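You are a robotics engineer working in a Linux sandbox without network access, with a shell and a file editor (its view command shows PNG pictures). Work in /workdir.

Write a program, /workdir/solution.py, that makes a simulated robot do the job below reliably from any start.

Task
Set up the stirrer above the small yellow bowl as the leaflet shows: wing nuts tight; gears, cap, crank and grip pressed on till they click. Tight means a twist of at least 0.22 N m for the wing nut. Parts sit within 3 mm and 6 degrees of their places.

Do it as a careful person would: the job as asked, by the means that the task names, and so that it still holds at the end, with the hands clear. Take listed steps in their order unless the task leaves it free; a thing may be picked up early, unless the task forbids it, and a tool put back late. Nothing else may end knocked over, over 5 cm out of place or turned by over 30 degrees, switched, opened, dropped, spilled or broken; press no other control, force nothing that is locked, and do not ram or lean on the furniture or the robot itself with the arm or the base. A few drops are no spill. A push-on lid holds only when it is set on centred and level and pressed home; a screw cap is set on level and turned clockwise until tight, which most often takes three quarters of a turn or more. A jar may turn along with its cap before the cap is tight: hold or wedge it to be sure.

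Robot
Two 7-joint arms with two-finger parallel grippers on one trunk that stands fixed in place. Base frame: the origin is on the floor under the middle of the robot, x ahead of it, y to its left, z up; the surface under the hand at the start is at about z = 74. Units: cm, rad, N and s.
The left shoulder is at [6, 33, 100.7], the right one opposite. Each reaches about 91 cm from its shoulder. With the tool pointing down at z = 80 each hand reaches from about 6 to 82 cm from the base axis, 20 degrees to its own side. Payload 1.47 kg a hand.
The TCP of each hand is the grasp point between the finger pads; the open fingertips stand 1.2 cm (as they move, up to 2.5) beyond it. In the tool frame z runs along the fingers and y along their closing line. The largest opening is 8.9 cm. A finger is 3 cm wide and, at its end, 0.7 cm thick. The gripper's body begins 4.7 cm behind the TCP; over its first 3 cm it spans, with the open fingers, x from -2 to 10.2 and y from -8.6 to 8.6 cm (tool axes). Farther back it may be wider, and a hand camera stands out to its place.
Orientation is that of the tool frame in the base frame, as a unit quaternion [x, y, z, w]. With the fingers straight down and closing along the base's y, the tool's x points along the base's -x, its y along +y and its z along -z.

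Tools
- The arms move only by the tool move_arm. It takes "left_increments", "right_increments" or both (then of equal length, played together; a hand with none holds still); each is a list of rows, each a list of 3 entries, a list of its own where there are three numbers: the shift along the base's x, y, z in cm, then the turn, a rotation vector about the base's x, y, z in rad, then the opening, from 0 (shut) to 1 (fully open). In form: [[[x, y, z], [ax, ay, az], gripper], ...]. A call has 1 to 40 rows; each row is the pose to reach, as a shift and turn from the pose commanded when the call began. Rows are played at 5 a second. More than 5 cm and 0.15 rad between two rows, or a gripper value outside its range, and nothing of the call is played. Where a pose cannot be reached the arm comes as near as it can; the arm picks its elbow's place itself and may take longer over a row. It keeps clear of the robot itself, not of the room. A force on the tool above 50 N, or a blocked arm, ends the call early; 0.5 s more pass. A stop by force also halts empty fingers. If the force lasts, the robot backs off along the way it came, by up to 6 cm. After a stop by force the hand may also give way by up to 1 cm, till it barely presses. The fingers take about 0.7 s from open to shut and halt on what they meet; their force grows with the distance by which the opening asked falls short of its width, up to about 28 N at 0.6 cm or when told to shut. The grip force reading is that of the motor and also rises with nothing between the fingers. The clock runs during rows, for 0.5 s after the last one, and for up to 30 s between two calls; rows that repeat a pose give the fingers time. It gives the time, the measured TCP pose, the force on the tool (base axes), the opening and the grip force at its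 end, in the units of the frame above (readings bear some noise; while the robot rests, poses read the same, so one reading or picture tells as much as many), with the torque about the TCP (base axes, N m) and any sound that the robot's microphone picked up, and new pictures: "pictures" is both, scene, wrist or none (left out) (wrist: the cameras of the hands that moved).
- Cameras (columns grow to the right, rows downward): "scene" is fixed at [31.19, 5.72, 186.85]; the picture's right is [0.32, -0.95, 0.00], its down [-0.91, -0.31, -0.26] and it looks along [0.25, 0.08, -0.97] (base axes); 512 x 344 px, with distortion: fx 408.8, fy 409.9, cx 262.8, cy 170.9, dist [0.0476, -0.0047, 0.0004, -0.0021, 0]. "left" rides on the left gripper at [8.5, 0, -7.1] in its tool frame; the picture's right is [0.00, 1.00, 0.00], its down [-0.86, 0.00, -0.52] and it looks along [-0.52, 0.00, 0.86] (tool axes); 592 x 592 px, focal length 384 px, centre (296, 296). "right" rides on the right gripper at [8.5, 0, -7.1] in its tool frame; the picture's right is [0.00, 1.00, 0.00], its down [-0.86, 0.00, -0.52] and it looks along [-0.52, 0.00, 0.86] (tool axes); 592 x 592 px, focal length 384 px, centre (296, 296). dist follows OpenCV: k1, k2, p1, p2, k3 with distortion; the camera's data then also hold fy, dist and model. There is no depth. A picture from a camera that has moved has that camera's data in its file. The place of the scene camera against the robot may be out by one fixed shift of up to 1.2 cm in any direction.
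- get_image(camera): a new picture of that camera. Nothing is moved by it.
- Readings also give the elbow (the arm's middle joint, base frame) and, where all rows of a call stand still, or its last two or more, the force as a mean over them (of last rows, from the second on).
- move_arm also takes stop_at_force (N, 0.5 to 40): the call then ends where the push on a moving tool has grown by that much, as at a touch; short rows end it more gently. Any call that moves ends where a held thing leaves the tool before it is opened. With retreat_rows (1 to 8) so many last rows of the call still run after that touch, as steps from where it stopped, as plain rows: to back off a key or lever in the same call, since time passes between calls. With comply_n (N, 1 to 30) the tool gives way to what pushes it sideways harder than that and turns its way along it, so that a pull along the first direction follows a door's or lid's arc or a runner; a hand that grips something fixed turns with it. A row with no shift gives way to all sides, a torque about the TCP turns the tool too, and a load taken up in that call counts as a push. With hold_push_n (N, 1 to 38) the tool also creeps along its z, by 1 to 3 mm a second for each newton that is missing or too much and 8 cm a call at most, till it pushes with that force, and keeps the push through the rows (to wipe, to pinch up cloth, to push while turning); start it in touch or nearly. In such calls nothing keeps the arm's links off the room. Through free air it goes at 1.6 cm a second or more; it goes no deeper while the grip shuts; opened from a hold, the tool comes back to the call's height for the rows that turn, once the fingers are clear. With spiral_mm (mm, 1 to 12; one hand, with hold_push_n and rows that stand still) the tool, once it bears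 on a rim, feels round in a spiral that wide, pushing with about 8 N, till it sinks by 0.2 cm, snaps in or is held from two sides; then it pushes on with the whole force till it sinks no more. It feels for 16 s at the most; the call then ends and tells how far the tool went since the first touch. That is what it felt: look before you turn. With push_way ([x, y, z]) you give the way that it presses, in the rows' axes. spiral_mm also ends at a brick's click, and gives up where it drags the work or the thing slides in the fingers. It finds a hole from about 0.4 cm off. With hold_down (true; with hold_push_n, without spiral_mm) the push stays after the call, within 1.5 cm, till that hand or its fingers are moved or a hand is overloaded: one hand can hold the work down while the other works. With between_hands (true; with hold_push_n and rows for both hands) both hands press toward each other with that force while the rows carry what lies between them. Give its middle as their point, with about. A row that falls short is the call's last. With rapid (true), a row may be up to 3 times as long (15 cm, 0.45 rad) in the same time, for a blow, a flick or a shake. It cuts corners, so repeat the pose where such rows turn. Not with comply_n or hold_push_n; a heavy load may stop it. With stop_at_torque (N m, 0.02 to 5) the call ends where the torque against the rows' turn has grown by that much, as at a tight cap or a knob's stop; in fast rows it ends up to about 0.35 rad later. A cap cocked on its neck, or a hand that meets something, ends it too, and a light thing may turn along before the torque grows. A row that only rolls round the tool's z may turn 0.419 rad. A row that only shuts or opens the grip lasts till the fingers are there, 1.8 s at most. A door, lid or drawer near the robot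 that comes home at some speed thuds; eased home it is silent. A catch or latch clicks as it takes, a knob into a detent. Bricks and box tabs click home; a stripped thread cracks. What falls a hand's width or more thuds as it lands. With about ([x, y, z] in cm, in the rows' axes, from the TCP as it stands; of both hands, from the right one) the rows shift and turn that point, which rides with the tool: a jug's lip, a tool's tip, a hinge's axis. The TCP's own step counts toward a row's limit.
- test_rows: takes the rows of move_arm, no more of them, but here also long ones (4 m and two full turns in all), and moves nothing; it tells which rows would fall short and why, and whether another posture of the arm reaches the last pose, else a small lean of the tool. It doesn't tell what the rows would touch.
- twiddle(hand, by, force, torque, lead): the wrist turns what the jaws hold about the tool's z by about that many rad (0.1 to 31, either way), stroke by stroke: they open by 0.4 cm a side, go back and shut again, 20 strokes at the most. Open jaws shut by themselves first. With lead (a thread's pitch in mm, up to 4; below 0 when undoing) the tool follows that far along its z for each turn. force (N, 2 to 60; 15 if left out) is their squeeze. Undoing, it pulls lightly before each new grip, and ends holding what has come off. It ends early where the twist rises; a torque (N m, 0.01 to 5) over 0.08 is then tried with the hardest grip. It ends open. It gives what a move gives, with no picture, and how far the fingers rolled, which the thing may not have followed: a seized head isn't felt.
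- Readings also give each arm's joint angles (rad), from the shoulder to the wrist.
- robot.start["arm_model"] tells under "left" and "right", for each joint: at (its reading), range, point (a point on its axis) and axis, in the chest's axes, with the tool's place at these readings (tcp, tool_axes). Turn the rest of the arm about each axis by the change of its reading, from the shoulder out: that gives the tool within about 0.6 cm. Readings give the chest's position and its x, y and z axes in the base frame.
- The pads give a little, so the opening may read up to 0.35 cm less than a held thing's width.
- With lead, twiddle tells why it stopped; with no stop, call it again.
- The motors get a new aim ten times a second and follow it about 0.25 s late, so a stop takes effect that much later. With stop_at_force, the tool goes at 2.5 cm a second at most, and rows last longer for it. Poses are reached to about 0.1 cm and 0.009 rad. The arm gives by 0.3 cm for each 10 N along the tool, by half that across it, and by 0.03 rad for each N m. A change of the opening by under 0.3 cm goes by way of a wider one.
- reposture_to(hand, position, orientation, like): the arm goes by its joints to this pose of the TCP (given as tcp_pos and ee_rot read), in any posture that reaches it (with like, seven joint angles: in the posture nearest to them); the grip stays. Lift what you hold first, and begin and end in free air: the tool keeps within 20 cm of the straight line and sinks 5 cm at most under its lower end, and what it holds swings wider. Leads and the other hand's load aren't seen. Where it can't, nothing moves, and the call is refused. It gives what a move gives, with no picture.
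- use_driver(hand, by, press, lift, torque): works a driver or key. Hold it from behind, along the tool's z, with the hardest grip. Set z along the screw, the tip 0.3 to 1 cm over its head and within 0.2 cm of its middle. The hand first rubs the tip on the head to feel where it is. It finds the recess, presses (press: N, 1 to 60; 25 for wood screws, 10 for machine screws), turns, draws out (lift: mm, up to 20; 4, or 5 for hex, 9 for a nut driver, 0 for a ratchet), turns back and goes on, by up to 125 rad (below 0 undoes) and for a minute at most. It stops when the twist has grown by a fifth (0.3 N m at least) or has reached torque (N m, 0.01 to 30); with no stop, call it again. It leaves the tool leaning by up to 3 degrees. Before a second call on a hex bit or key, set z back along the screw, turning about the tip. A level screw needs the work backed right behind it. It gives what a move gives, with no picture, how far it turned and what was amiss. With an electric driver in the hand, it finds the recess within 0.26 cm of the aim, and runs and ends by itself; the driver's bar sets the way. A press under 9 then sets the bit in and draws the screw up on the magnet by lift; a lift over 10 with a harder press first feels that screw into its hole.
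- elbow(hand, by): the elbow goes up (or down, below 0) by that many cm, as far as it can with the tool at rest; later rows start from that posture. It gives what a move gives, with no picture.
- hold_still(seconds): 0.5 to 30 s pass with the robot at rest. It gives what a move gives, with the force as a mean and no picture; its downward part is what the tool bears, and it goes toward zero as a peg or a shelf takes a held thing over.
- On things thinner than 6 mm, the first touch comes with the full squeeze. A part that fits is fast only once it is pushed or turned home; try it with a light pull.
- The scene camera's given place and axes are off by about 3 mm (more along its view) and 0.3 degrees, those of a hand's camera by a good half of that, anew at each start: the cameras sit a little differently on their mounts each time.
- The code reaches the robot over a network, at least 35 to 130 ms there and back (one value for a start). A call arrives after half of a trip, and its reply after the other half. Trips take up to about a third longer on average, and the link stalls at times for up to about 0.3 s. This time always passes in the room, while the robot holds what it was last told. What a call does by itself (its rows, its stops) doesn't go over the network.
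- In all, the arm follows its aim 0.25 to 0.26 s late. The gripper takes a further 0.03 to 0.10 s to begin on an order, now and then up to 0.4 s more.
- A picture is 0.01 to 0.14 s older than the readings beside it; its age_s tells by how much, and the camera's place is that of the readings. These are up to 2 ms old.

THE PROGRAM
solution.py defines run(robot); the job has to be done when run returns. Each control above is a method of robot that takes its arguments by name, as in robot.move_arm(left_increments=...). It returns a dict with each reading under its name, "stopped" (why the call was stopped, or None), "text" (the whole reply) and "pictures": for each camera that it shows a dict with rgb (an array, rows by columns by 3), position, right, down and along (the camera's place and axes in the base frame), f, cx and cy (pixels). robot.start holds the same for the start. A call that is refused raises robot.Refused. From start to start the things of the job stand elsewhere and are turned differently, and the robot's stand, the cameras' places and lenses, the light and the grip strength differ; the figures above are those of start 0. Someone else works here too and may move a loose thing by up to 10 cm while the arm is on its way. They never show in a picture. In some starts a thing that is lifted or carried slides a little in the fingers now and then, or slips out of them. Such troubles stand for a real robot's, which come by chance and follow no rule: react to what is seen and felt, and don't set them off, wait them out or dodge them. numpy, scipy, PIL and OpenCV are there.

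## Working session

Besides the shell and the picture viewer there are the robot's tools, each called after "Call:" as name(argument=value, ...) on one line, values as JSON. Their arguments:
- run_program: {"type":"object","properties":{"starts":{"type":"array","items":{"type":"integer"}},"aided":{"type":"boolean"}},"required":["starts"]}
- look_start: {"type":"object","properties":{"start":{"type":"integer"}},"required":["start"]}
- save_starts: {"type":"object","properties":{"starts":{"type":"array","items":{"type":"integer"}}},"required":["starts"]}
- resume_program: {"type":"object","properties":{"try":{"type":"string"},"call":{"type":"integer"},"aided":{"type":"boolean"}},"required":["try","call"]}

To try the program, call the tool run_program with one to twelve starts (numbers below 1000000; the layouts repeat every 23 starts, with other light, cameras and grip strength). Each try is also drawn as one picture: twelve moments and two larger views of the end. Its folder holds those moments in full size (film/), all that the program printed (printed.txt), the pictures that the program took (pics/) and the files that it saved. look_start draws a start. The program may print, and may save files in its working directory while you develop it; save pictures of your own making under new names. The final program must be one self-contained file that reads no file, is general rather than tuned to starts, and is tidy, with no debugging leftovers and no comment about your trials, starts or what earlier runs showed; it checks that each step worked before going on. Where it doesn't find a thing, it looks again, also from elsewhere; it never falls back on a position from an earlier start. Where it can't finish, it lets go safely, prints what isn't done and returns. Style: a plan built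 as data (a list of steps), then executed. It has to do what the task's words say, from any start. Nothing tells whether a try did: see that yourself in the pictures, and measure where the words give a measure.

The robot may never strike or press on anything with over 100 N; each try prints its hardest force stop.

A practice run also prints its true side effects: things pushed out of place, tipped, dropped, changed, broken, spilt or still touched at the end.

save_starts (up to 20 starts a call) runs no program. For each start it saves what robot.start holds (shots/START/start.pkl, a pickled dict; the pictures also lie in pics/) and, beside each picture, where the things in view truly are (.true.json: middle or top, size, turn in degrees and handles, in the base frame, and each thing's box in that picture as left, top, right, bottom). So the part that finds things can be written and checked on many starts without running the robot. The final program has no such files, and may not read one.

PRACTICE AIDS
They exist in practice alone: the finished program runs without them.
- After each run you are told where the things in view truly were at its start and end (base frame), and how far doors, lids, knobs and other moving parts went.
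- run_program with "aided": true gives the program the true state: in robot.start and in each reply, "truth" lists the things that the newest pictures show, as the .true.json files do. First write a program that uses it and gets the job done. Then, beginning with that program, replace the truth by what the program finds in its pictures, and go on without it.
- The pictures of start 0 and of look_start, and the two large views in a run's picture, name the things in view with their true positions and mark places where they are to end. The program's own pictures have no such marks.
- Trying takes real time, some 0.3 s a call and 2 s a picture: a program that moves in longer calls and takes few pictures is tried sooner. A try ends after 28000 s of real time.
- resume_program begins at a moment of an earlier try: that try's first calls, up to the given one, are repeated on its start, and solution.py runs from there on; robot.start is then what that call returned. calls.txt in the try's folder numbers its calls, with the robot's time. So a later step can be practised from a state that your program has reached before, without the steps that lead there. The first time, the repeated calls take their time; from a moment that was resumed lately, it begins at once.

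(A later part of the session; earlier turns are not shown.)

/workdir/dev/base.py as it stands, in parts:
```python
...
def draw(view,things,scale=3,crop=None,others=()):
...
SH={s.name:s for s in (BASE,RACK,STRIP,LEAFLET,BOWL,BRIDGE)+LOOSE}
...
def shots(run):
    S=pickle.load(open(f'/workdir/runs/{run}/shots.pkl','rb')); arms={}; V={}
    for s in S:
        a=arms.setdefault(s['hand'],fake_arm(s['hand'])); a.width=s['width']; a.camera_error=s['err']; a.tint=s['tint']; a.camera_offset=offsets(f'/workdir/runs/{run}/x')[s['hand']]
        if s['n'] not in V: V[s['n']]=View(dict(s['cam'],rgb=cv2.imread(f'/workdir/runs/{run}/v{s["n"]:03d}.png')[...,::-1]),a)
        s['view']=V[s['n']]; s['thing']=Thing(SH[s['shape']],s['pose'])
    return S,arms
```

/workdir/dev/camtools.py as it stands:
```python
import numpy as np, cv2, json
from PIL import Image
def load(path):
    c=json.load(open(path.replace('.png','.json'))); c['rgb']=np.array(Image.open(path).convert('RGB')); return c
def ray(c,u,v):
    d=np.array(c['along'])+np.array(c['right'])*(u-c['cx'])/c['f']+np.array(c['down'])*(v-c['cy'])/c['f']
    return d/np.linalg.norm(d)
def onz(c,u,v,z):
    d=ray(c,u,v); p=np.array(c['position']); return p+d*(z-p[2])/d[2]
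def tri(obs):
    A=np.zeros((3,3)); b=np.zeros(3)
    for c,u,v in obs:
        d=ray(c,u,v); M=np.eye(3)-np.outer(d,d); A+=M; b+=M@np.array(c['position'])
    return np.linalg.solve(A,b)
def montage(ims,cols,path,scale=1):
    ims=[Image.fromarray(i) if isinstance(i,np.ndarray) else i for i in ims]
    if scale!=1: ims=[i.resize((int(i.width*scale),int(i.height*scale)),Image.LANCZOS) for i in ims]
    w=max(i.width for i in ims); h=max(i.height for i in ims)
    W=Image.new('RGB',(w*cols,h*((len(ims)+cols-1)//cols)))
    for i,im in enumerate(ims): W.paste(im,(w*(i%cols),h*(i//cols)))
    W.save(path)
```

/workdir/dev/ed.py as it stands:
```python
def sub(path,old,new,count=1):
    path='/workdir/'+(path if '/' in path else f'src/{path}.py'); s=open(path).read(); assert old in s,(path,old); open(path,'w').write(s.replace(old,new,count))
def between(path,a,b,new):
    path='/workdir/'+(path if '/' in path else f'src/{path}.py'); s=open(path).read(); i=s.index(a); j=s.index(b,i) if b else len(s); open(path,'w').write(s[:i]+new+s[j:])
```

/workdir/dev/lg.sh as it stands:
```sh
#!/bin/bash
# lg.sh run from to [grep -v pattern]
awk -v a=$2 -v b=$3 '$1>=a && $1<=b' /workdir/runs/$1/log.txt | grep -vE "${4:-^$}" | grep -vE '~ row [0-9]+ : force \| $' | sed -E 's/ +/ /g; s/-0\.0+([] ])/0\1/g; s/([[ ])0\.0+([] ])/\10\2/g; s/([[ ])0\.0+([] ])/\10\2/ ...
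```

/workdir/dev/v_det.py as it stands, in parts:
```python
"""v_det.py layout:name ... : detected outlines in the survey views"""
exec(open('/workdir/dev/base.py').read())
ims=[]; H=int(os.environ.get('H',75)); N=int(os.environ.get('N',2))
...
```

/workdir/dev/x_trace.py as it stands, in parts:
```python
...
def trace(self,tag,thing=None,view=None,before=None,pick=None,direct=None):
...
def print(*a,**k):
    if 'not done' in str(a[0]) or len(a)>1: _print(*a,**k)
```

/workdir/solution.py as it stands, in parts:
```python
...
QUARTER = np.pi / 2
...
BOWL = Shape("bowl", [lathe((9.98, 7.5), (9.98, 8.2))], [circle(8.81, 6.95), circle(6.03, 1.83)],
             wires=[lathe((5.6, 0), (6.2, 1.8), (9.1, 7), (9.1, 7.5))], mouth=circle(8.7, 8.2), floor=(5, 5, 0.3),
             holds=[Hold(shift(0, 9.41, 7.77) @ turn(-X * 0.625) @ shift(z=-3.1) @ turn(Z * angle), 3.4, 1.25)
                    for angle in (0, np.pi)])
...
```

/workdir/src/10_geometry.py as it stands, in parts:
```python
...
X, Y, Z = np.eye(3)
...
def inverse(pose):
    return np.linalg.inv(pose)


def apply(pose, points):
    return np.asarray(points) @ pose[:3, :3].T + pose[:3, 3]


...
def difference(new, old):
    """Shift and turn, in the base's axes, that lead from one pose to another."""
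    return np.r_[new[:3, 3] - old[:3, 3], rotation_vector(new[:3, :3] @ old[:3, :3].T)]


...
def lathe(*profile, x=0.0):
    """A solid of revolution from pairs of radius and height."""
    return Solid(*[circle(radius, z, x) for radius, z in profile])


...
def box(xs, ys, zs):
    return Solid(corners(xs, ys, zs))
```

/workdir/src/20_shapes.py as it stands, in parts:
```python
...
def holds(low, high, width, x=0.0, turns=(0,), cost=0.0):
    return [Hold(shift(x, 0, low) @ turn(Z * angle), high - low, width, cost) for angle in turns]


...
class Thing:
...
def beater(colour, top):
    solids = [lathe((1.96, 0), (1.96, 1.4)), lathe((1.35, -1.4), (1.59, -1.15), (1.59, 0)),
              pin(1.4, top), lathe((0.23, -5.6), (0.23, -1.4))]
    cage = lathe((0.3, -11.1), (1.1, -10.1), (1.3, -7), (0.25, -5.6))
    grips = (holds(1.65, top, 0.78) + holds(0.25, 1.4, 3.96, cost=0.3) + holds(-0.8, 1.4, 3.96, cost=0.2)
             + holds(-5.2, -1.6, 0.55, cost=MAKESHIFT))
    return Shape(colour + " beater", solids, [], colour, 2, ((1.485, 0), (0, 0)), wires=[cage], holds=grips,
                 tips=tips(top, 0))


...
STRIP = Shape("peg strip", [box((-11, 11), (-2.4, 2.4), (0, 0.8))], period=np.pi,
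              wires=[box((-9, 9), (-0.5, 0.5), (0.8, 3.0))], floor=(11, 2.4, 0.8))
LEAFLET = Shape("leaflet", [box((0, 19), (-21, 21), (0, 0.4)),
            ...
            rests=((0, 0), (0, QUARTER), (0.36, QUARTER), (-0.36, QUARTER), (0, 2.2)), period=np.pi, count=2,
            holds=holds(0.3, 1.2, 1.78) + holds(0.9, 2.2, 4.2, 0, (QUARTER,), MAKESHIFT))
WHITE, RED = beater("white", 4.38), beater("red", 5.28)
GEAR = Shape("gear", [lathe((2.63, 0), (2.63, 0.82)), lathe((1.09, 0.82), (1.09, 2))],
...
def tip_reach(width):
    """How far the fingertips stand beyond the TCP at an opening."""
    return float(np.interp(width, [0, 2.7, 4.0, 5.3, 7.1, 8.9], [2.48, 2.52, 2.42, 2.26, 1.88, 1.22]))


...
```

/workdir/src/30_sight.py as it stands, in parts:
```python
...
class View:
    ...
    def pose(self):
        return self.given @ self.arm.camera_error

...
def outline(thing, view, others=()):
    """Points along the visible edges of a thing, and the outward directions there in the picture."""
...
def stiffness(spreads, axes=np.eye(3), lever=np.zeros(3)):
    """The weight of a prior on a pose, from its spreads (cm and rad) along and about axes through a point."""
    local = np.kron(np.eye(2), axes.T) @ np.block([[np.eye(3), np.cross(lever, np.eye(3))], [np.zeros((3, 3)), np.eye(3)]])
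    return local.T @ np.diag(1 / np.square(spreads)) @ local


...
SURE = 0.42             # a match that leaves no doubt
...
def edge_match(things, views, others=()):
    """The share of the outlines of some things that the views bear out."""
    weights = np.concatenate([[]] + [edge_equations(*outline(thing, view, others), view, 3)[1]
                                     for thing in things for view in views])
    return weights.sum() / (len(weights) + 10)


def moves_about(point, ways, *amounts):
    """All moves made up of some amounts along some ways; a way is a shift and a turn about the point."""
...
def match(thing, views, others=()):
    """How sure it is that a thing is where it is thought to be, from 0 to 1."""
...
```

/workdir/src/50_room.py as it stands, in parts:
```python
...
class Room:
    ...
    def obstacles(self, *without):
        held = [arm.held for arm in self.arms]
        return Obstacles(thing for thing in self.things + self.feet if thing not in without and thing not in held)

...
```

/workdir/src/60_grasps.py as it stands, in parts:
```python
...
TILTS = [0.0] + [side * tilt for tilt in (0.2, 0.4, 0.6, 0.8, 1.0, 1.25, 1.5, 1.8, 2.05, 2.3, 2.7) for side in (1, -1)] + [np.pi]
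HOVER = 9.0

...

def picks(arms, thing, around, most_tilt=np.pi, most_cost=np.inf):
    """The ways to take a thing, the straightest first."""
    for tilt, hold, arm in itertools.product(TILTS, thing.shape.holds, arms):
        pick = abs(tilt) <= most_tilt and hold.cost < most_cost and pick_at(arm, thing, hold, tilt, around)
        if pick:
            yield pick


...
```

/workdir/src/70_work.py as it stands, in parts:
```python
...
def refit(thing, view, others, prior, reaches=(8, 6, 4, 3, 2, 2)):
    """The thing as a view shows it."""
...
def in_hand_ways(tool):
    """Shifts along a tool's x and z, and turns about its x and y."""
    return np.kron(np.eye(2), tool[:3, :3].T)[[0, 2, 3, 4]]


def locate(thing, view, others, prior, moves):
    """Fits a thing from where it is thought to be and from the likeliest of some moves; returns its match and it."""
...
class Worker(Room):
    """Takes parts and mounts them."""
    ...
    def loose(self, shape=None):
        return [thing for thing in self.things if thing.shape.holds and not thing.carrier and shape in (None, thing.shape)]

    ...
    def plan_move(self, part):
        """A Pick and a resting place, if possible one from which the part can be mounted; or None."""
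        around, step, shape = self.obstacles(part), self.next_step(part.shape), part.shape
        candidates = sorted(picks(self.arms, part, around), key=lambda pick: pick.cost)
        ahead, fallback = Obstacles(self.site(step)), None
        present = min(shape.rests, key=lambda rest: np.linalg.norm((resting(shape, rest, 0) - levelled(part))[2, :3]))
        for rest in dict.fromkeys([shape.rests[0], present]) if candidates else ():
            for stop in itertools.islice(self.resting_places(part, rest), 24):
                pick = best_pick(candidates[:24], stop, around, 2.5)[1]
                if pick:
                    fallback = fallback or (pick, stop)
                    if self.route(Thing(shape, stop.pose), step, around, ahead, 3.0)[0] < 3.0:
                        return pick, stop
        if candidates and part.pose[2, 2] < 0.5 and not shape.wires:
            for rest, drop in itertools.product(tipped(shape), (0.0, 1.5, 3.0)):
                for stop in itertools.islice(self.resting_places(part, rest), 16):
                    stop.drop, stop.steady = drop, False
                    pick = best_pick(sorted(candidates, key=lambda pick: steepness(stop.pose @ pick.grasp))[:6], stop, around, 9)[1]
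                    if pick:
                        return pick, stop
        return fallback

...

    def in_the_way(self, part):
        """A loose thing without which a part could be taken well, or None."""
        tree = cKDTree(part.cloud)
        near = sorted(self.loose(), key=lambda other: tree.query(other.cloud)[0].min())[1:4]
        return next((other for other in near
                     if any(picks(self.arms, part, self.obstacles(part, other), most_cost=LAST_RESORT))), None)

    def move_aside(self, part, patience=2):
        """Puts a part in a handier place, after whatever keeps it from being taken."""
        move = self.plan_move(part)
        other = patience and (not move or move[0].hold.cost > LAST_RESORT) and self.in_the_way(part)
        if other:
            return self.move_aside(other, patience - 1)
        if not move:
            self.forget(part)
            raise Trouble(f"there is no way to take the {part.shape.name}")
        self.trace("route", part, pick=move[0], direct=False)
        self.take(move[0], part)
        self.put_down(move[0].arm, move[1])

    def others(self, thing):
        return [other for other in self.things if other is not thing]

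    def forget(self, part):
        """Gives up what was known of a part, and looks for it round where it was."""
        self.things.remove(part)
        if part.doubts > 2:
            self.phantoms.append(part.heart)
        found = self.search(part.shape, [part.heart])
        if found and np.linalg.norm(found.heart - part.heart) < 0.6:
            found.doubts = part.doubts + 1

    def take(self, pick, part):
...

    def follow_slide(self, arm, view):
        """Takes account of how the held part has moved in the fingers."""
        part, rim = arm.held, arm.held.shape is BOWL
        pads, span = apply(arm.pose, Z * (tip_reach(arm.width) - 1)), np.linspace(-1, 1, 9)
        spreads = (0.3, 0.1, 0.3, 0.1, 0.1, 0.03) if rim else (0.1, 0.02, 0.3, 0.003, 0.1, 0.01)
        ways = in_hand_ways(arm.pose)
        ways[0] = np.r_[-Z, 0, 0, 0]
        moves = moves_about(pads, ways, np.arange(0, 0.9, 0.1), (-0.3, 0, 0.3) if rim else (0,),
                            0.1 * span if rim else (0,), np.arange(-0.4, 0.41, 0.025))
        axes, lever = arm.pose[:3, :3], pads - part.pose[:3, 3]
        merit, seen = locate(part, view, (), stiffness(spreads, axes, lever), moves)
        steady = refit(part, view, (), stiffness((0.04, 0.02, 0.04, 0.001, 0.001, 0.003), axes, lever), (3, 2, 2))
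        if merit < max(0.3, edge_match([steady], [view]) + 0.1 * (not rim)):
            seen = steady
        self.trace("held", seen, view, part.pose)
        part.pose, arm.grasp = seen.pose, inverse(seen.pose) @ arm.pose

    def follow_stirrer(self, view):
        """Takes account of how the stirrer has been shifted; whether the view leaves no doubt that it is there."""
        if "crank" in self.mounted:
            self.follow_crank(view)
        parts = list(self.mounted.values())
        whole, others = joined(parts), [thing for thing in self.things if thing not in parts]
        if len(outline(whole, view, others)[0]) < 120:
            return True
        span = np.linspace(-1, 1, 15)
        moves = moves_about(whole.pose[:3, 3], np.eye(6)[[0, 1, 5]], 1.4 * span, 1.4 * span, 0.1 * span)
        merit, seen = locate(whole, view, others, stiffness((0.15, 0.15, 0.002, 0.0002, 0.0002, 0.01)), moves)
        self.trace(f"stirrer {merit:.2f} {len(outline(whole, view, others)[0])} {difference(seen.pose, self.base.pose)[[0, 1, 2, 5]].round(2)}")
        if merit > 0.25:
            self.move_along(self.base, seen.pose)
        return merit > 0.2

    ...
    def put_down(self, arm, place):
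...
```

View /workdir/pics/a.png

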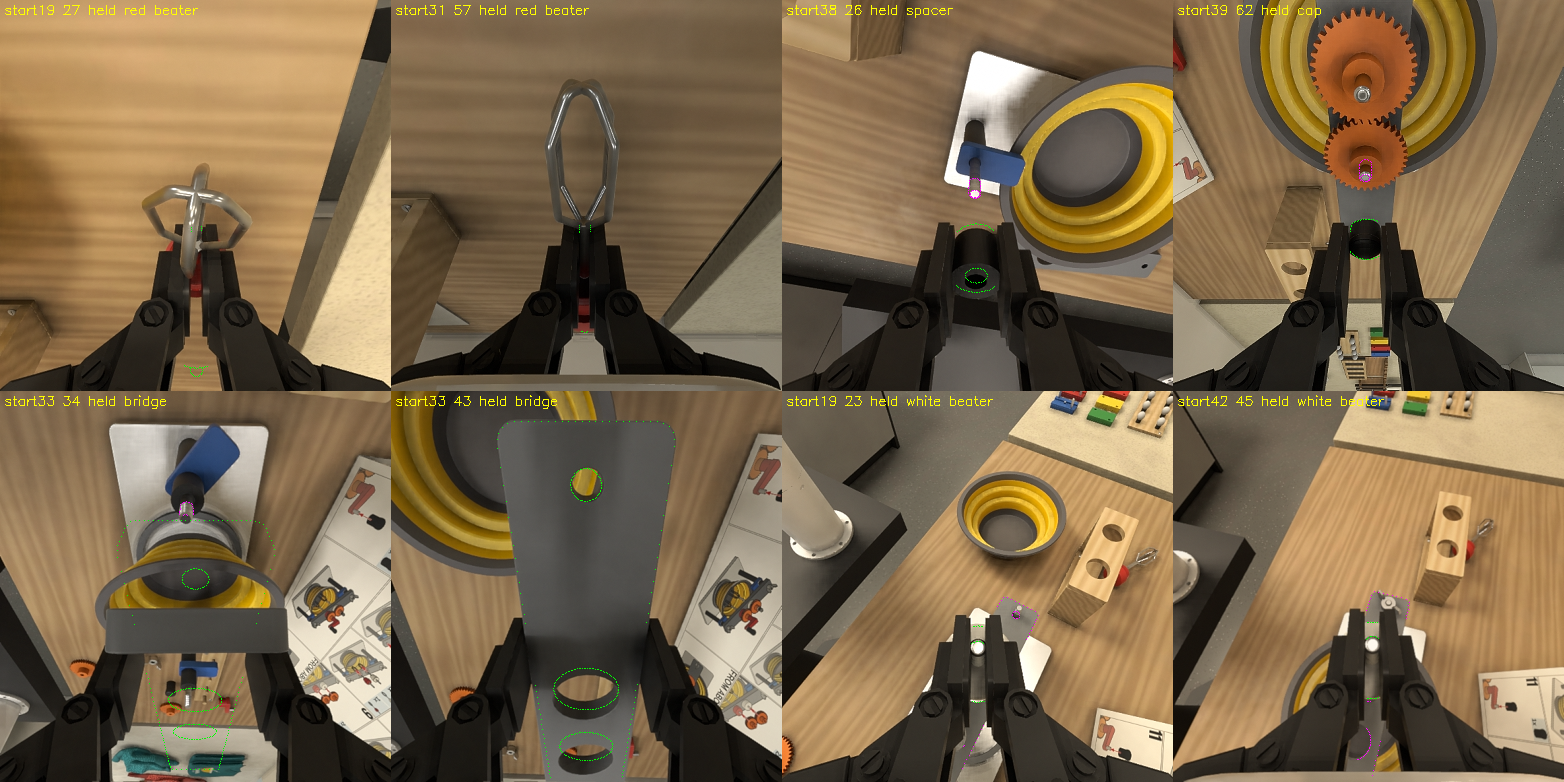

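```bash
cd /workdir; export OMP_NUM_THREADS=1 OPENBLAS_NUM_THREADS=1; cat > /tmp/e.py <<'E'
from ed import *
sub('20_shapes','''wires=[box((-9, 9), (-0.5, 0.5), (0.8, 3.0))], floor=(11, 2.4, 0.8))''',
'''wires=[lathe((0.33, 0.8), (0.33, 2.2), x=x) for x in (8, 2.04, -3.48)] + [lathe((0.46, 0.8), (0.46, 2.55), x=-8.28)],
              floor=(11, 2.4, 0.8))''')
sub('20_shapes','''holds(-5.2, -1.6, 0.55, cost=MAKESHIFT))''','''holds(-5.2, -1.6, 0.55, cost=MAKESHIFT) + holds(-10, -7, 2.3, cost=LAST_RESORT))''')
sub('20_shapes','''holds(0.9, 2.2, 4.2, 0, (QUARTER,), MAKESHIFT))''','''holds(0.9, 2.2, 4.2, 0, (QUARTER,), MAKESHIFT)
            + holds(1.35, 2.2, 4.2, 0, (QUARTER,), MAKESHIFT + 0.5))''')
sub('60_grasps','''HOVER = 9.0''','''FINE_TILTS = np.arange(-2.7, 2.71, 0.06)
HOVER = 9.0''')
sub('60_grasps','most_tilt=np.pi, most_cost=np.inf):','most_tilt=np.pi, most_cost=np.inf, tilts=TILTS):')
sub('60_grasps','itertools.product(TILTS, thing','itertools.product(tilts, thing')
sub('70_work','''        candidates = sorted(picks(self.arms, part, around), key=lambda pick: pick.cost)
''','''        candidates = list(picks(self.arms, part, around)) or list(picks(self.arms, part, around, tilts=FINE_TILTS))
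        candidates.sort(key=lambda pick: pick.cost)
''')
between('70_work','    def in_the_way(','    def others(','''    def in_the_way(self, part):
        """A loose thing without which a part could be taken well, or None."""
        tree = cKDTree(part.cloud)
        near = sorted(self.loose(), key=lambda other: tree.query(other.cloud)[0].min())[1:4]
        return next((other for other in near if other.shape is not BOWL
                     and any(picks(self.arms, part, self.obstacles(part, other), most_cost=LAST_RESORT))), None)

    def move_aside(self, part, patience=2):
        """Puts a part in a handier place, or first what keeps it from being taken; whether there is a way to."""
        move = self.plan_move(part)
        other = patience and (not move or move[0].hold.cost >= LAST_RESORT) and self.in_the_way(part)
        if other and self.move_aside(other, patience - 1):
            return True
        if move:
            self.trace("route", part, pick=move[0], direct=False)
            self.take(move[0], part)
            self.put_down(move[0].arm, move[1])
        return bool(move)

''')
sub('70_work','''        if part.doubts > 2:
            self.phantoms''','''        if part.doubts > 2 and part.merit < 0.55:
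            self.phantoms''')
between('70_work','    def follow_slide(','    def follow_stirrer(','''    def follow_slide(self, arm, view):
        """Takes account of how the held part has moved in the fingers; whether that is clear."""
        part, rim = arm.held, arm.held.shape is BOWL
        pads, span = apply(arm.pose, Z * (tip_reach(arm.width) - 1)), np.linspace(-1, 1, 9)
        ways, axes, lever = in_hand_ways(arm.pose), arm.pose[:3, :3], pads - part.pose[:3, 3]
        prior = stiffness((0.3, 0.1, 0.3, 0.1, 0.1, 0.03) if rim else (0.1, 0.02, 0.3, 0.003, 0.1, 0.01), axes, lever)
        moves = moves_about(pads, [np.r_[-Z, 0, 0, 0], *ways[1:]], np.arange(0, 0.9, 0.1),
                            (-0.3, 0, 0.3) if rim else (0,), 0.1 * span if rim else (0,), np.arange(-0.4, 0.41, 0.025))
        merit, seen = locate(part, view, (), prior, moves)
        steady = refit(part, view, (), stiffness((0.04, 0.02, 0.04, 0.001, 0.001, 0.003), axes, lever), (3, 2, 2))
        if merit < max(0.3, edge_match([steady], [view]) + 0.1 * (not rim)):
            seen = steady
        clear = len(outline(seen, view)[0]) < 50 or edge_match([seen], [view]) > 0.22
        if not clear:
            moves = moves_about(pads, ways[[0, 1, 3]], np.arange(-1.2, 1.3, 0.15), np.arange(-0.6, 2, 0.15), 0.1 * span[::2])
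            swings = np.arange(-1.4, 1.5, 0.2)
            fits = [locate(Thing(part.shape, swing @ part.pose), view, (), prior, moves)[1]
                    for swing in moves_about(pads, ways[3:], swings)]
            merits = [match(thing, [view]) for thing in fits] - 0.1 * np.abs(swings)
            if merits.max() > SURE:
                seen, clear = fits[merits.argmax()], True
        self.trace("held", seen, view, part.pose)
        part.pose, arm.grasp = seen.pose, inverse(seen.pose) @ arm.pose
        return clear

''')
E
PYTHONPATH=dev python /tmp/e.py
cat > dev/t_slide.py <<'E'
exec(open('/workdir/dev/base.py').read())
import time
ims=[]
for a in sys.argv[1:]:
    run,n=a.split(':'); S,A=shots(run.replace('.','_start')); s=[s for s in S if s['n']==int(n) and s['tag']=='held'][0]; v=s['view']; v.arm.camera_error=s['err']
    part=Thing(SH[s['shape']],s['before']); arm=types.SimpleNamespace(held=part,pose=s['tool'],width=s['width']); t0=time.time()
    r=Worker.follow_slide(None if 0 else types.SimpleNamespace(trace=lambda *a:None),arm,v); d=difference(part.pose,s['before']); R=s['tool'][:3,:3]
    print(a,s['shape'],r,len(outline(part,v)[0]),round(edge_match([part],[v]),2),round(match(part,[v]),2),(d[:3]@R).round(2),np.degrees(d[3:]@R).round(1),f'{time.time()-t0:.1f}s')
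    ims.append(cv2.resize(draw(v,[part],2)[::-1,::-1],(390,390),interpolation=cv2.INTER_AREA) if part.shape.radius>3 else draw(v,[part],3,390)[::-1,::-1])
montage(ims,min(4,len(ims)),'/workdir/pics/a.png',1)
E
python dev/t_slide.py 019.19:27 021.31:57 021.38:26 021.39:62 021.33:34 021.33:43 019.19:23 021.33:37
```

```text
019.19:27 red beater True 36 0.03 0.06 [0.   0.01 0.  ] [-0.  0.  0.] 0.1s
021.31:57 red beater True 14 0.07 0.22 [-0.01 -0.   -0.02] [-0. -0. -0.] 0.1s
021.38:26 spacer True 88 0.78 0.83 [ 0.03 -0.02 -0.37] [-0.  -0.5  0. ] 0.7s
021.39:62 cap True 42 0.32 0.55 [ 0.4  -0.03 -0.26] [ 0.1  9.3 -0. ] 0.1s
021.33:34 bridge True 150 0.61 0.61 [4.16 0.07 5.79] [ 0.2 42.7 -0.5] 1.0s
021.33:43 bridge True 343 0.45 0.45 [ 0.01 -0.05 -0.69] [ 0.3 -2.6  0.4] 1.3s
019.19:23 white beater True 24 0.27 0.31 [-0.01 -0.01 -0.02] [-0. -0. -0.] 0.1s
021.33:37 bridge False 320 0.09 0.09 [-0.01 -0.03  0.  ] [0.  0.  0.1] 1.1s
```

View /workdir/pics/a.png

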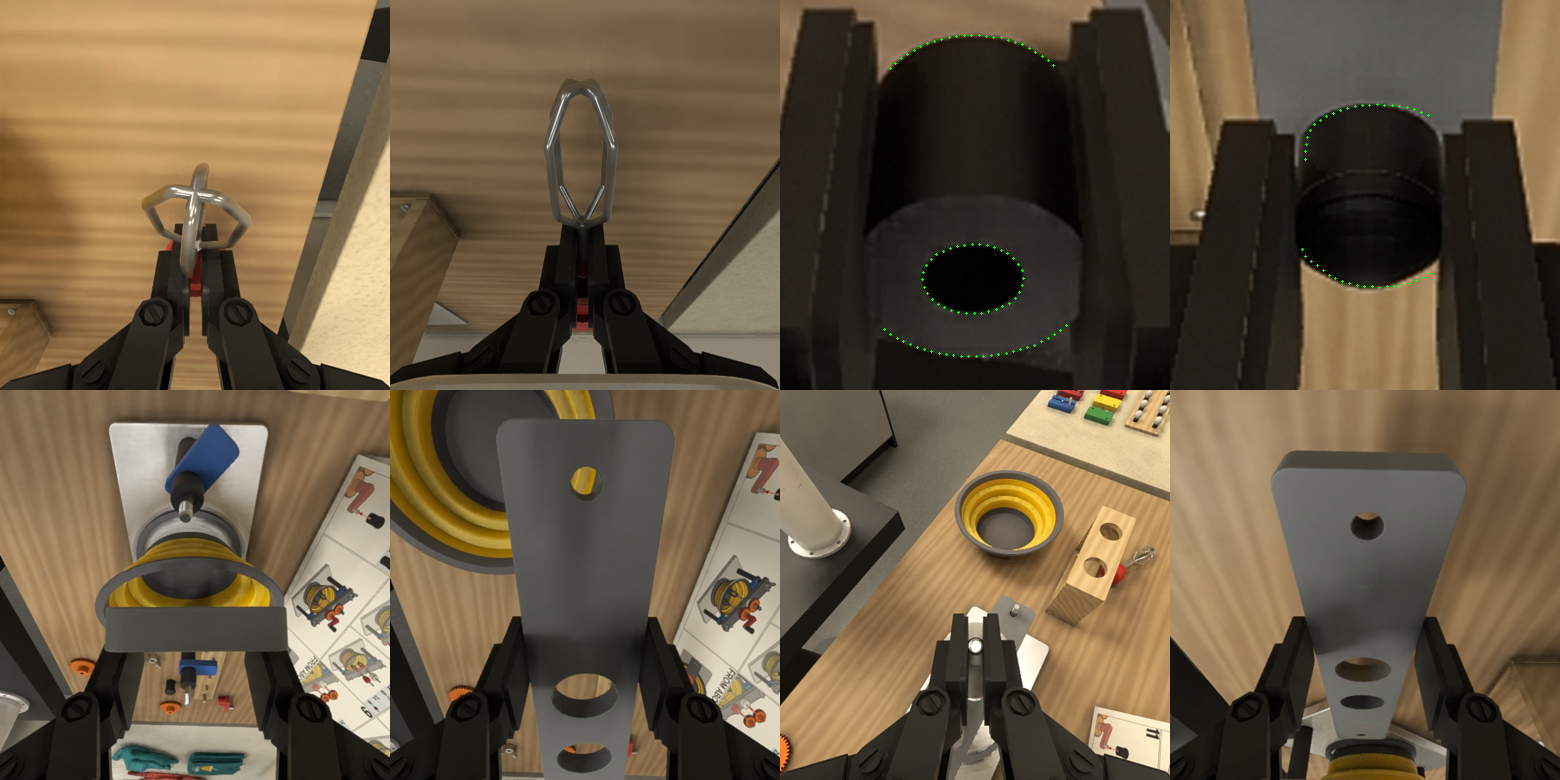

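```bash
cd /workdir; export OMP_NUM_THREADS=1 OPENBLAS_NUM_THREADS=1; cat > dev/t_held.py <<'E'
exec(open('/workdir/dev/base.py').read())
for r in sorted(sum([glob.glob(f'/workdir/runs/{b}_*') for b in sys.argv[1:]],[])):
    if not os.path.exists(r+'/shots.pkl'): continue
    for s in pickle.load(open(r+'/shots.pkl','rb')):
        if s['tag']=='held':
            d=difference(s['pose'],s['before']); R=s['tool'][:3,:3]; pads=apply(s['tool'],Z*(tip_reach(s['width'])-1))
            t=apply(s['pose']@inverse(s['before']),pads)-pads
            if np.linalg.norm(t)>.17 or np.linalg.norm(d[3:])>.05: print(r[-11:],s['n'],s['shape'],(t@R).round(2),np.degrees(d[3:]@R).round(1),'down',(-Z@R).round(1))
E
python dev/t_held.py 018 019 020 021
```

```text
018_start16 23 spacer [ 0.12  0.05 -0.12] [0.  0.2 0. ] down [-0.  0.  1.]
018_start18 33 red beater [ 0.3  -0.    0.36] [ 0.  -2.4 -0.1] down [ 0.8 -0.   0.6]
018_start18 34 red beater [ 0.22 -0.01 -0.15] [-0.2 -3.8  0.2] down [0.8 0.  0.6]
018_start18 35 red beater [ 0.21 -0.02 -0.2 ] [ 0.1  0.1 -0.1] down [-0.6 -0.   0.8]
018_start18 38 red beater [ 0.1   0.02 -0.24] [ 0.4  2.9 -0.4] down [0.7 0.  0.7]
018_start18 57 gear [ 0.   -0.   -0.24] [ 0.   3.2 -0. ] down [-0.  0.  1.]
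018_start18 61 gear [ 0.05  0.   -0.2 ] [0.  0.5 0. ] down [-0.  0.  1.]
018_start18 79 gear [-0.11 -0.    0.17] [ 0.   3.9 -0. ] down [0.2 0.  1. ]
018_start19 34 red beater [-0.17 -0.01  0.25] [ 0.2  3.1 -0.3] down [0.8 0.  0.6]
018_start19 35 red beater [ 0.74 -0.    0.53] [ 0.1  6.9 -0.2] down [0.8 0.  0.6]
018_start19 39 red beater [0.09 0.01 0.01] [ 0.3 -2.9 -0.4] down [0.9 0.  0.5]
018_start19 59 gear [-0.05 -0.01 -0.02] [ 0.  22.6 -0. ] down [ 0. -0.  1.]
018_start19 65 gear [ 0.07 -0.02 -0.26] [ 0.   3.5 -0. ] down [-0.  0.  1.]
018_start19 85 gear [-0.19  0.    0.16] [0.  1.6 0. ] down [-0.2  0.   1. ]
018_start19 92 gear [-0.03  0.    0.01] [-0.   3.8  0. ] down [ 0.2 -0.   1. ]
018_start19 96 gear [ 0.01 -0.   -0.07] [  0.  -12.8   0. ] down [0.2 0.  1. ]
018_start22 19 bridge [ 0.02 -0.01  0.28] [ 0.   0.1 -0. ] down [-0. -0.  1.]
018_start22 23 white beater [-0.12 -0.02 -0.13] [ 0.  -3.5 -0. ] down [1. 0. 0.]
/018_start4 43 red beater [ 0.21 -0.01 -0.1 ] [0.1 5.  0.3] down [0.3 0.  1. ]
/018_start4 58 gear [-0.07  0.02  0.03] [-0.  13.4 -0. ] down [-0.  0.  1.]
/018_start4 61 gear [-0.04 -0.04  0.71] [-0.  -3.4 -0. ] down [ 0. -0.  1.]
/018_start4 62 gear [ 0.13 -0.01 -0.16] [-0.1 -6.8 -0. ] down [-0.1  0.   1. ]
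/018_start4 83 gear [ 0.14  0.01 -0.35] [-0. -1.  0.] down [ 0.2 -0.   1. ]
/018_start4 92 gear [ 0.07 -0.03 -0.17] [ 0.2 -4.7 -0.1] down [0.4 0.  0.9]
/018_start4 96 gear [ 0.24 -0.03  0.34] [0. 3. 0.] down [ 0.4 -0.   0.9]
/018_start4 101 gear [0.18 0.   0.18] [ 0.1  1.3 -0. ] down [ 0.4 -0.   0.9]
/018_start7 11 spacer [ 0.15  0.03 -0.12] [-0.  -0.2  0. ] down [ 0. -0.  1.]
/018_start7 25 white beater [ 0.16 -0.   -0.26] [ 0.  -1.4 -0. ] down [-0.5 -0.   0.9]
/018_start7 39 white beater [-0.15  0.    0.15] [-0.1  2.7 -0.1] down [0.6 0.3 0.7]
/018_start7 60 red beater [ 0.37  0.03 -0.23] [ 0.1  5.4 -0.3] down [0.9 0.  0.3]
/018_start8 3 bowl [-0.2  -0.05 -0.09] [-0.2  2.4 -0.3] down [ 0.  -0.6  0.8]
/018_start8 23 spacer [ 0.13  0.   -0.13] [-0.  -0.4  0. ] down [0. 0. 1.]
/018_start8 35 wing nut [ 0.12 -0.06 -0.13] [-0.1  1.2  0.1] down [ 0. -0.  1.]
019_start11 34 red beater [ 0.07  0.   -0.17] [0.  1.9 0.1] down [-0.8 -0.   0.5]
019_start14 4 pillar [ 0.03 -0.   -0.08] [-0.1 -5.6 -0. ] down [-0.  0.  1.]
019_start14 17 spacer [ 0.01  0.02 -0.09] [ 0.  -3.3 -0. ] down [0. 0. 1.]
019_start14 29 white beater [-0.14  0.02  0.26] [ 0.1  2.8 -0.2] down [ 0.8 -0.   0.5]
019_start15 32 white beater [ 0.14 -0.01 -0.13] [ 0. -0.  0.] down [-0.8 -0.   0.5]
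019_start15 54 crank [ 0.15  0.01 -0.15] [ 0.  -2.2  0.2] down [ 0.2 -0.   1. ]
/019_start4 31 gear [-0.01  0.    0.22] [ 0.   6.3 -0. ] down [ 0. -0.  1.]
/019_start4 39 crank [-0.14  0.02  0.02] [ 0.1 -3.1  0.1] down [0.2 0.  1. ]
/019_start7 20 bridge [-0.05  0.03  0.61] [0.  0.1 0.1] down [-0. -0.  1.]
/019_start7 32 red beater [0.14 0.01 0.15] [ 0.1 -2.9 -0.2] down [ 0.9 -0.   0.3]
/019_start8 3 bowl [ 0.04 -0.05  0.36] [0.1 0.2 0.2] down [-0.  -0.6  0.8]
/019_start8 23 spacer [ 0.13 -0.01 -0.11] [-0.  -0.5  0. ] down [0. 0. 1.]
021_start30 51 gear [0.03 0.02 0.47] [-0.   4.3  0. ] down [0. 0. 1.]
021_start30 63 crank [-0.15  0.01  0.07] [0.  3.4 0.4] down [0. 0. 1.]
021_start31 72 cap [ 0.11 -0.   -0.16] [ 0.   0.4 -0. ] down [0. 0. 1.]
021_start37 47 red beater [-0.16 -0.04  0.06] [-0.1 -0.1  0.1] down [ 0.7 -0.   0.7]
021_start38 52 white beater [ 0.13 -0.   -0.15] [0.  2.9 0. ] down [-0.8  0.   0.5]
021_start38 59 red beater [-0.28  0.    0.3 ] [ 0.1 -1.6  0.1] down [-0.7 -0.   0.7]
021_start39 35 wing nut [ 0.15  0.05 -0.09] [-0.   1.2  0.1] down [0. 0. 1.]
021_start39 62 cap [ 0.13 -0.03 -0.19] [ 0.1  9.3 -0. ] down [0.2 0.  1. ]
```

```bash
cd /workdir; dev/lg.sh 021_start38 262 335 'aim|stirrer' | awk '/sunk/{n++; if(n>4&&n<19) next} {print}' | head -40
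```

```text
262 sunk rim clamp d[-.03 .04 .03][.1 -.4 .2] w 5.41 F[-.4 -.4 -.4]
266 T rim clamp [54.4, 7.5, 84.0] 91.0 0
266 mounted rim clamp d[0 .05 .01][-.3 .7 .5] edge .77 col .86 #22
266 carrier tips d[-.01 0 0][0 0 0] edge .58 #22
266 == cp05 call 155 left spacer
266 route .1 spacer left True hold 0 cost .07 steep 0 open 4.2 at [38.4 -13.8 74.0]
275 hover spacer d[-.03 .10 0][0 0 0] edge .83 col .81 #23
280 closed spacer w .01 F[.1 -.3 -.2]
288 search 20 
288 !! the fingers missed the spacer
288 route .2 spacer left True hold 0 cost .15 steep 0 open 4.2 at [34.1 -21.8 74.0]
291 hover spacer d[.02 .02 0][0 0 0] edge .82 col .81 #24
298 closed spacer w 2.02 F[0 -.1 .1]
298 anchor spacer d[-.10 -.02 .01][0 0 0] edge .72 col .77 #25
304 T short spacer [54.0, 31.6, 95.0] -52.0 0
304 held spacer d[0 0 0][0 0 0] edge .02 col .82 #26
304 carrier tips d[0 -.05 0][0 0 0] edge .57 #26
308 above spacer d[.08 .10 .09][.1 .1 .3] w 2.02 F[-.4 .5 .8]
310 sunk spacer d[.20 -.14 .11][-.3 -.5 .2] w 2.02 F[-1.3 1.0 2.8]
311 sunk spacer d[.08 -.14 1.55][-.3 -.2 -.1] w 2.02 F[-.4 1.0 .2]
313 sunk spacer d[.01 .10 1.55][.2 .3 -.1] w 2.02 F[.8 -.6 -.3]
326 T short spacer [54.2, 31.8, 85.6] -52.0 0
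326 mounted spacer d[.01 .01 .01][-.4 0 0] edge .74 col .82 #27
326 carrier tips d[0 -.04 0][0 0 0] edge .56 #27
326 == cp06 call 198 right spacer
326 route .2 spacer left True hold 0 cost .14 steep 0 open 4.2 at [70.8 7.4 74.0]
329 hover spacer d[-.05 .05 0][0 0 0] edge .82 col .83 #28
```

```bash
cd /workdir; export OMP_NUM_THREADS=1 OPENBLAS_NUM_THREADS=1; cat > /tmp/t.py <<'E'
exec(open('/workdir/dev/base.py').read())
for r in sorted(glob.glob('/workdir/runs/021_*')):
    S,A=shots(r.split('/')[-1]); D=[]
    for s in S:
        d=difference(s['view'].tool,s['tool']); D.append(np.linalg.norm(d[:3]))
        if D[-1]>.06: print(r[-11:],s['n'],s['tag'],s['shape'],d[:3].round(2),np.degrees(d[3:]).round(1),s['cam'].get('age_s'))
    print(np.percentile(D,[50,90]).round(3))
E
python /tmp/t.py | head -50; grep -n "" runs/021_start38/calls.txt | sed -n 166,176p | cut -c1-150
```

```text
021_start27 1 hover bowl [-0.01 -0.1   0.02] [-0.   0.   0.1] 0.108
021_start27 4 mounted bowl [-0.05 -0.07 -0.01] [-0.  -0.   0.1] 0.113
021_start27 4 carrier tips base [-0.05 -0.07 -0.01] [-0.  -0.   0.1] 0.113
021_start27 10 hover pillar [ 0.05 -0.03  0.04] [-0.1  0.1 -0. ] 0.104
021_start27 12 hover pillar [ 0.07 -0.04  0.03] [ 0.  0. -0.] 0.108
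021_start27 14 hover pillar [ 0.03 -0.05  0.04] [ 0.1 -0.  -0. ] 0.114
021_start27 15 hover pillar [ 0.06 -0.02  0.03] [0.  0.1 0. ] 0.105
021_start27 16 hover pillar [ 0.05 -0.03  0.02] [-0.  0. -0.] 0.098
[0.052 0.083]
021_start30 2 anchor bowl [ 0.01 -0.04  0.05] [-0.   0.1 -0. ] 0.023
021_start30 3 held bowl [-0.04 -0.04  0.06] [-0.   0.1  0.1] 0.03
021_start30 3 carrier tips base [-0.04 -0.04  0.06] [-0.   0.1  0.1] 0.03
021_start30 4 mounted bowl [-0.03 -0.06  0.05] [ 0.  0. -0.] 0.044
021_start30 4 carrier tips base [-0.03 -0.06  0.05] [ 0.  0. -0.] 0.044
021_start30 5 hover pillar [-0.03 -0.11  0.03] [-0.1 -0.1 -0. ] 0.02
021_start30 7 held pillar [-0.01 -0.04  0.07] [0.  0.  0.1] 0.02
021_start30 7 carrier tips base [-0.01 -0.04  0.07] [0.  0.  0.1] 0.02
021_start30 10 anchor pillar [-0.   -0.05  0.03] [-0.   0.1 -0.1] 0.034
021_start30 13 hover rim clamp [ 0.02 -0.04  0.05] [-0. -0.  0.] 0.024
021_start30 15 held rim clamp [ 0.01 -0.    0.08] [-0.  0. -0.] 0.041
021_start30 15 carrier tips base [ 0.01 -0.    0.08] [-0.  0. -0.] 0.041
021_start30 24 mounted spacer [-0.03 -0.02  0.05] [0. 0. 0.] 0.029
021_start30 24 carrier tips base [-0.03 -0.02  0.05] [0. 0. 0.] 0.029
021_start30 41 hover white beater [-0.03 -0.02  0.07] [-0.   0.1  0.1] 0.02
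021_start30 43 held white beater [-0.03 -0.06  0.02] [-0.   0.1 -0.1] 0.031
021_start30 43 carrier bridge [-0.03 -0.06  0.02] [-0.   0.1 -0.1] 0.031
021_start30 46 anchor red beater [0.02 0.04 0.05] [-0.   0.1  0.1] 0.028
021_start30 47 held red beater [ 0.01 -0.01  0.07] [-0.1  0.  -0.1] 0.051
021_start30 47 carrier bridge [ 0.01 -0.01  0.07] [-0.1  0.  -0.1] 0.051
021_start30 54 anchor gear [ 0.02 -0.03  0.05] [-0.1  0.1  0.1] 0.043
021_start30 57 hover cap [ 0.02 -0.01  0.06] [-0.   0.1 -0. ] 0.022
021_start30 60 mounted cap [-0.03 -0.02  0.08] [0.  0.1 0. ] 0.021
021_start30 60 carrier tips white beater [-0.03 -0.02  0.08] [0.  0.1 0. ] 0.021
021_start30 61 hover crank [-0.04 -0.06 -0.03] [ 0.  0. -0.] 0.044
021_start30 68 turned crank [-0.04 -0.02  0.05] [-0.1  0.   0. ] 0.03
021_start30 68 mounted grip [-0.04 -0.02  0.05] [-0.1  0.   0. ] 0.03
021_start30 68 carrier tips crank [-0.04 -0.02  0.05] [-0.1  0.   0. ] 0.03
[0.048 0.077]
021_start31 3 held bowl [ 0.02 -0.01  0.08] [-0.  -0.1 -0.1] 0.038
021_start31 3 carrier tips base [ 0.02 -0.01  0.08] [-0.  -0.1 -0.1] 0.038
021_start31 4 mounted bowl [-0.02  0.02 -0.07] [-0.1  0.  -0.1] 0.029
021_start31 4 carrier tips base [-0.02  0.02 -0.07] [-0.1  0.  -0.1] 0.029
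021_start31 5 hover pillar [0.05 0.04 0.  ] [-0.1 -0.  -0. ] 0.031
021_start31 7 held pillar [0.06 0.03 0.06] [-0.  -0.1 -0.1] 0.019
021_start31 7 carrier tips base [0.06 0.03 0.06] [-0.  -0.1 -0.1] 0.019
021_start31 17 hover rim clamp [ 0.02 -0.01 -0.07] [-0.1 -0.1 -0.1] 0.039
021_start31 19 held rim clamp [ 0.05  0.06 -0.05] [ 0.   0.  -0.1] 0.039
021_start31 19 carrier tips base [ 0.05  0.06 -0.05] [ 0.   0.  -0.1] 0.039
021_start31 20 mounted rim clamp [-0.01  0.03 -0.06] [ 0.  -0.  -0.1] 0.033
021_start31 20 carrier tips base [-0.01  0.03 -0.06] [ 0.  -0.  -0.1] 0.033
166:166 285.3 s reposture_to
167:167 285.4 s get_image
168:168 288.5 s reposture_to
169:169 288.5 s get_image
170:170 290.8 s reposture_to
171:171 290.9 s get_image
172:172 292.1 s move_arm
173:173 293.1 s move_arm
174:174 294.0 s move_arm
175:175 296.6 s move_arm
176:176 297.7 s move_arm
```

```bash
cd /workdir; export OMP_NUM_THREADS=1 OPENBLAS_NUM_THREADS=1; cat > /tmp/t.py <<'E'
exec(open('/workdir/dev/base.py').read())
S,A=shots('021_start38')
for s in S:
    if s['n']==26 and s['tag']=='held': print(s['cam'],s['tool'][:3,3]); print(difference(s['view'].tool,s['tool']))
for r in '021_start38','021_start31','021_start27':
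  S,A=shots(r)
  for tag in 'hover','anchor','held','mounted':
    D=np.array([difference(s['view'].tool,s['tool'])*[1,1,1,57,57,57] for s in S if s['tag']==tag and s['hand']=='left'])
    print(r,tag,len(D),D.mean(0).round(3),D.std(0).round(3))
E
python /tmp/t.py; sed -n 176,184p runs/021_start38/calls.txt
```

```text
{'position': array([ 62.04,  33.93, 103.61]), 'right': array([ 0.269, -0.963,  0.003]), 'down': array([-0.826, -0.229,  0.516]), 'along': array([-0.496, -0.141, -0.857]), 'f': 384.4, 'cx': 296.0, 'cy': 296.0, 'age_s': 0.056} [54.03 31.6  96.42]
[-0.015  0.036  0.043 -0.001 -0.    -0.   ]
021_start38 hover 18 [ 0.006  0.003  0.033 -0.074  0.048  0.013] [0.029 0.019 0.031 0.053 0.057 0.044]
021_start38 anchor 17 [ 0.006  0.01   0.03  -0.094  0.049 -0.003] [0.019 0.016 0.021 0.039 0.052 0.032]
021_start38 held 16 [ 0.004  0.022  0.029 -0.07   0.052  0.011] [0.021 0.026 0.024 0.05  0.039 0.048]
021_start38 mounted 14 [ 0.007  0.007  0.026 -0.081  0.035  0.002] [0.015 0.02  0.021 0.041 0.032 0.043]
021_start31 hover 16 [ 0.02   0.02   0.011 -0.033  0.002 -0.1  ] [0.022 0.024 0.023 0.032 0.029 0.048]
021_start31 anchor 16 [ 0.024  0.019  0.007 -0.051  0.002 -0.085] [0.028 0.018 0.015 0.027 0.046 0.054]
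021_start31 held 17 [ 0.028  0.004  0.022 -0.044 -0.033 -0.088] [0.027 0.017 0.029 0.039 0.06  0.072]
021_start31 mounted 14 [ 0.03   0.013 -0.007 -0.045 -0.002 -0.091] [0.02  0.014 0.022 0.05  0.027 0.048]
021_start27 hover 11 [ 0.034 -0.026  0.02   0.007  0.011  0.034] [0.024 0.036 0.015 0.046 0.052 0.053]
021_start27 anchor 1 [-0.01  -0.04   0.032 -0.036  0.067  0.05 ] [0. 0. 0. 0. 0. 0.]
021_start27 held 1 [-0.001 -0.043  0.034 -0.012 -0.032  0.053] [0. 0. 0. 0. 0. 0.]
021_start27 mounted 1 [-0.049 -0.067 -0.01  -0.02  -0.031  0.066] [0. 0. 0. 0. 0. 0.]
176 297.7 s move_arm
177 297.8 s get_image
178 299.1 s move_arm
179 304.2 s move_arm
180 304.3 s get_image
181 305.9 s move_arm
182 306.8 s move_arm
183 307.8 s move_arm
184 309.7 s move_arm
```

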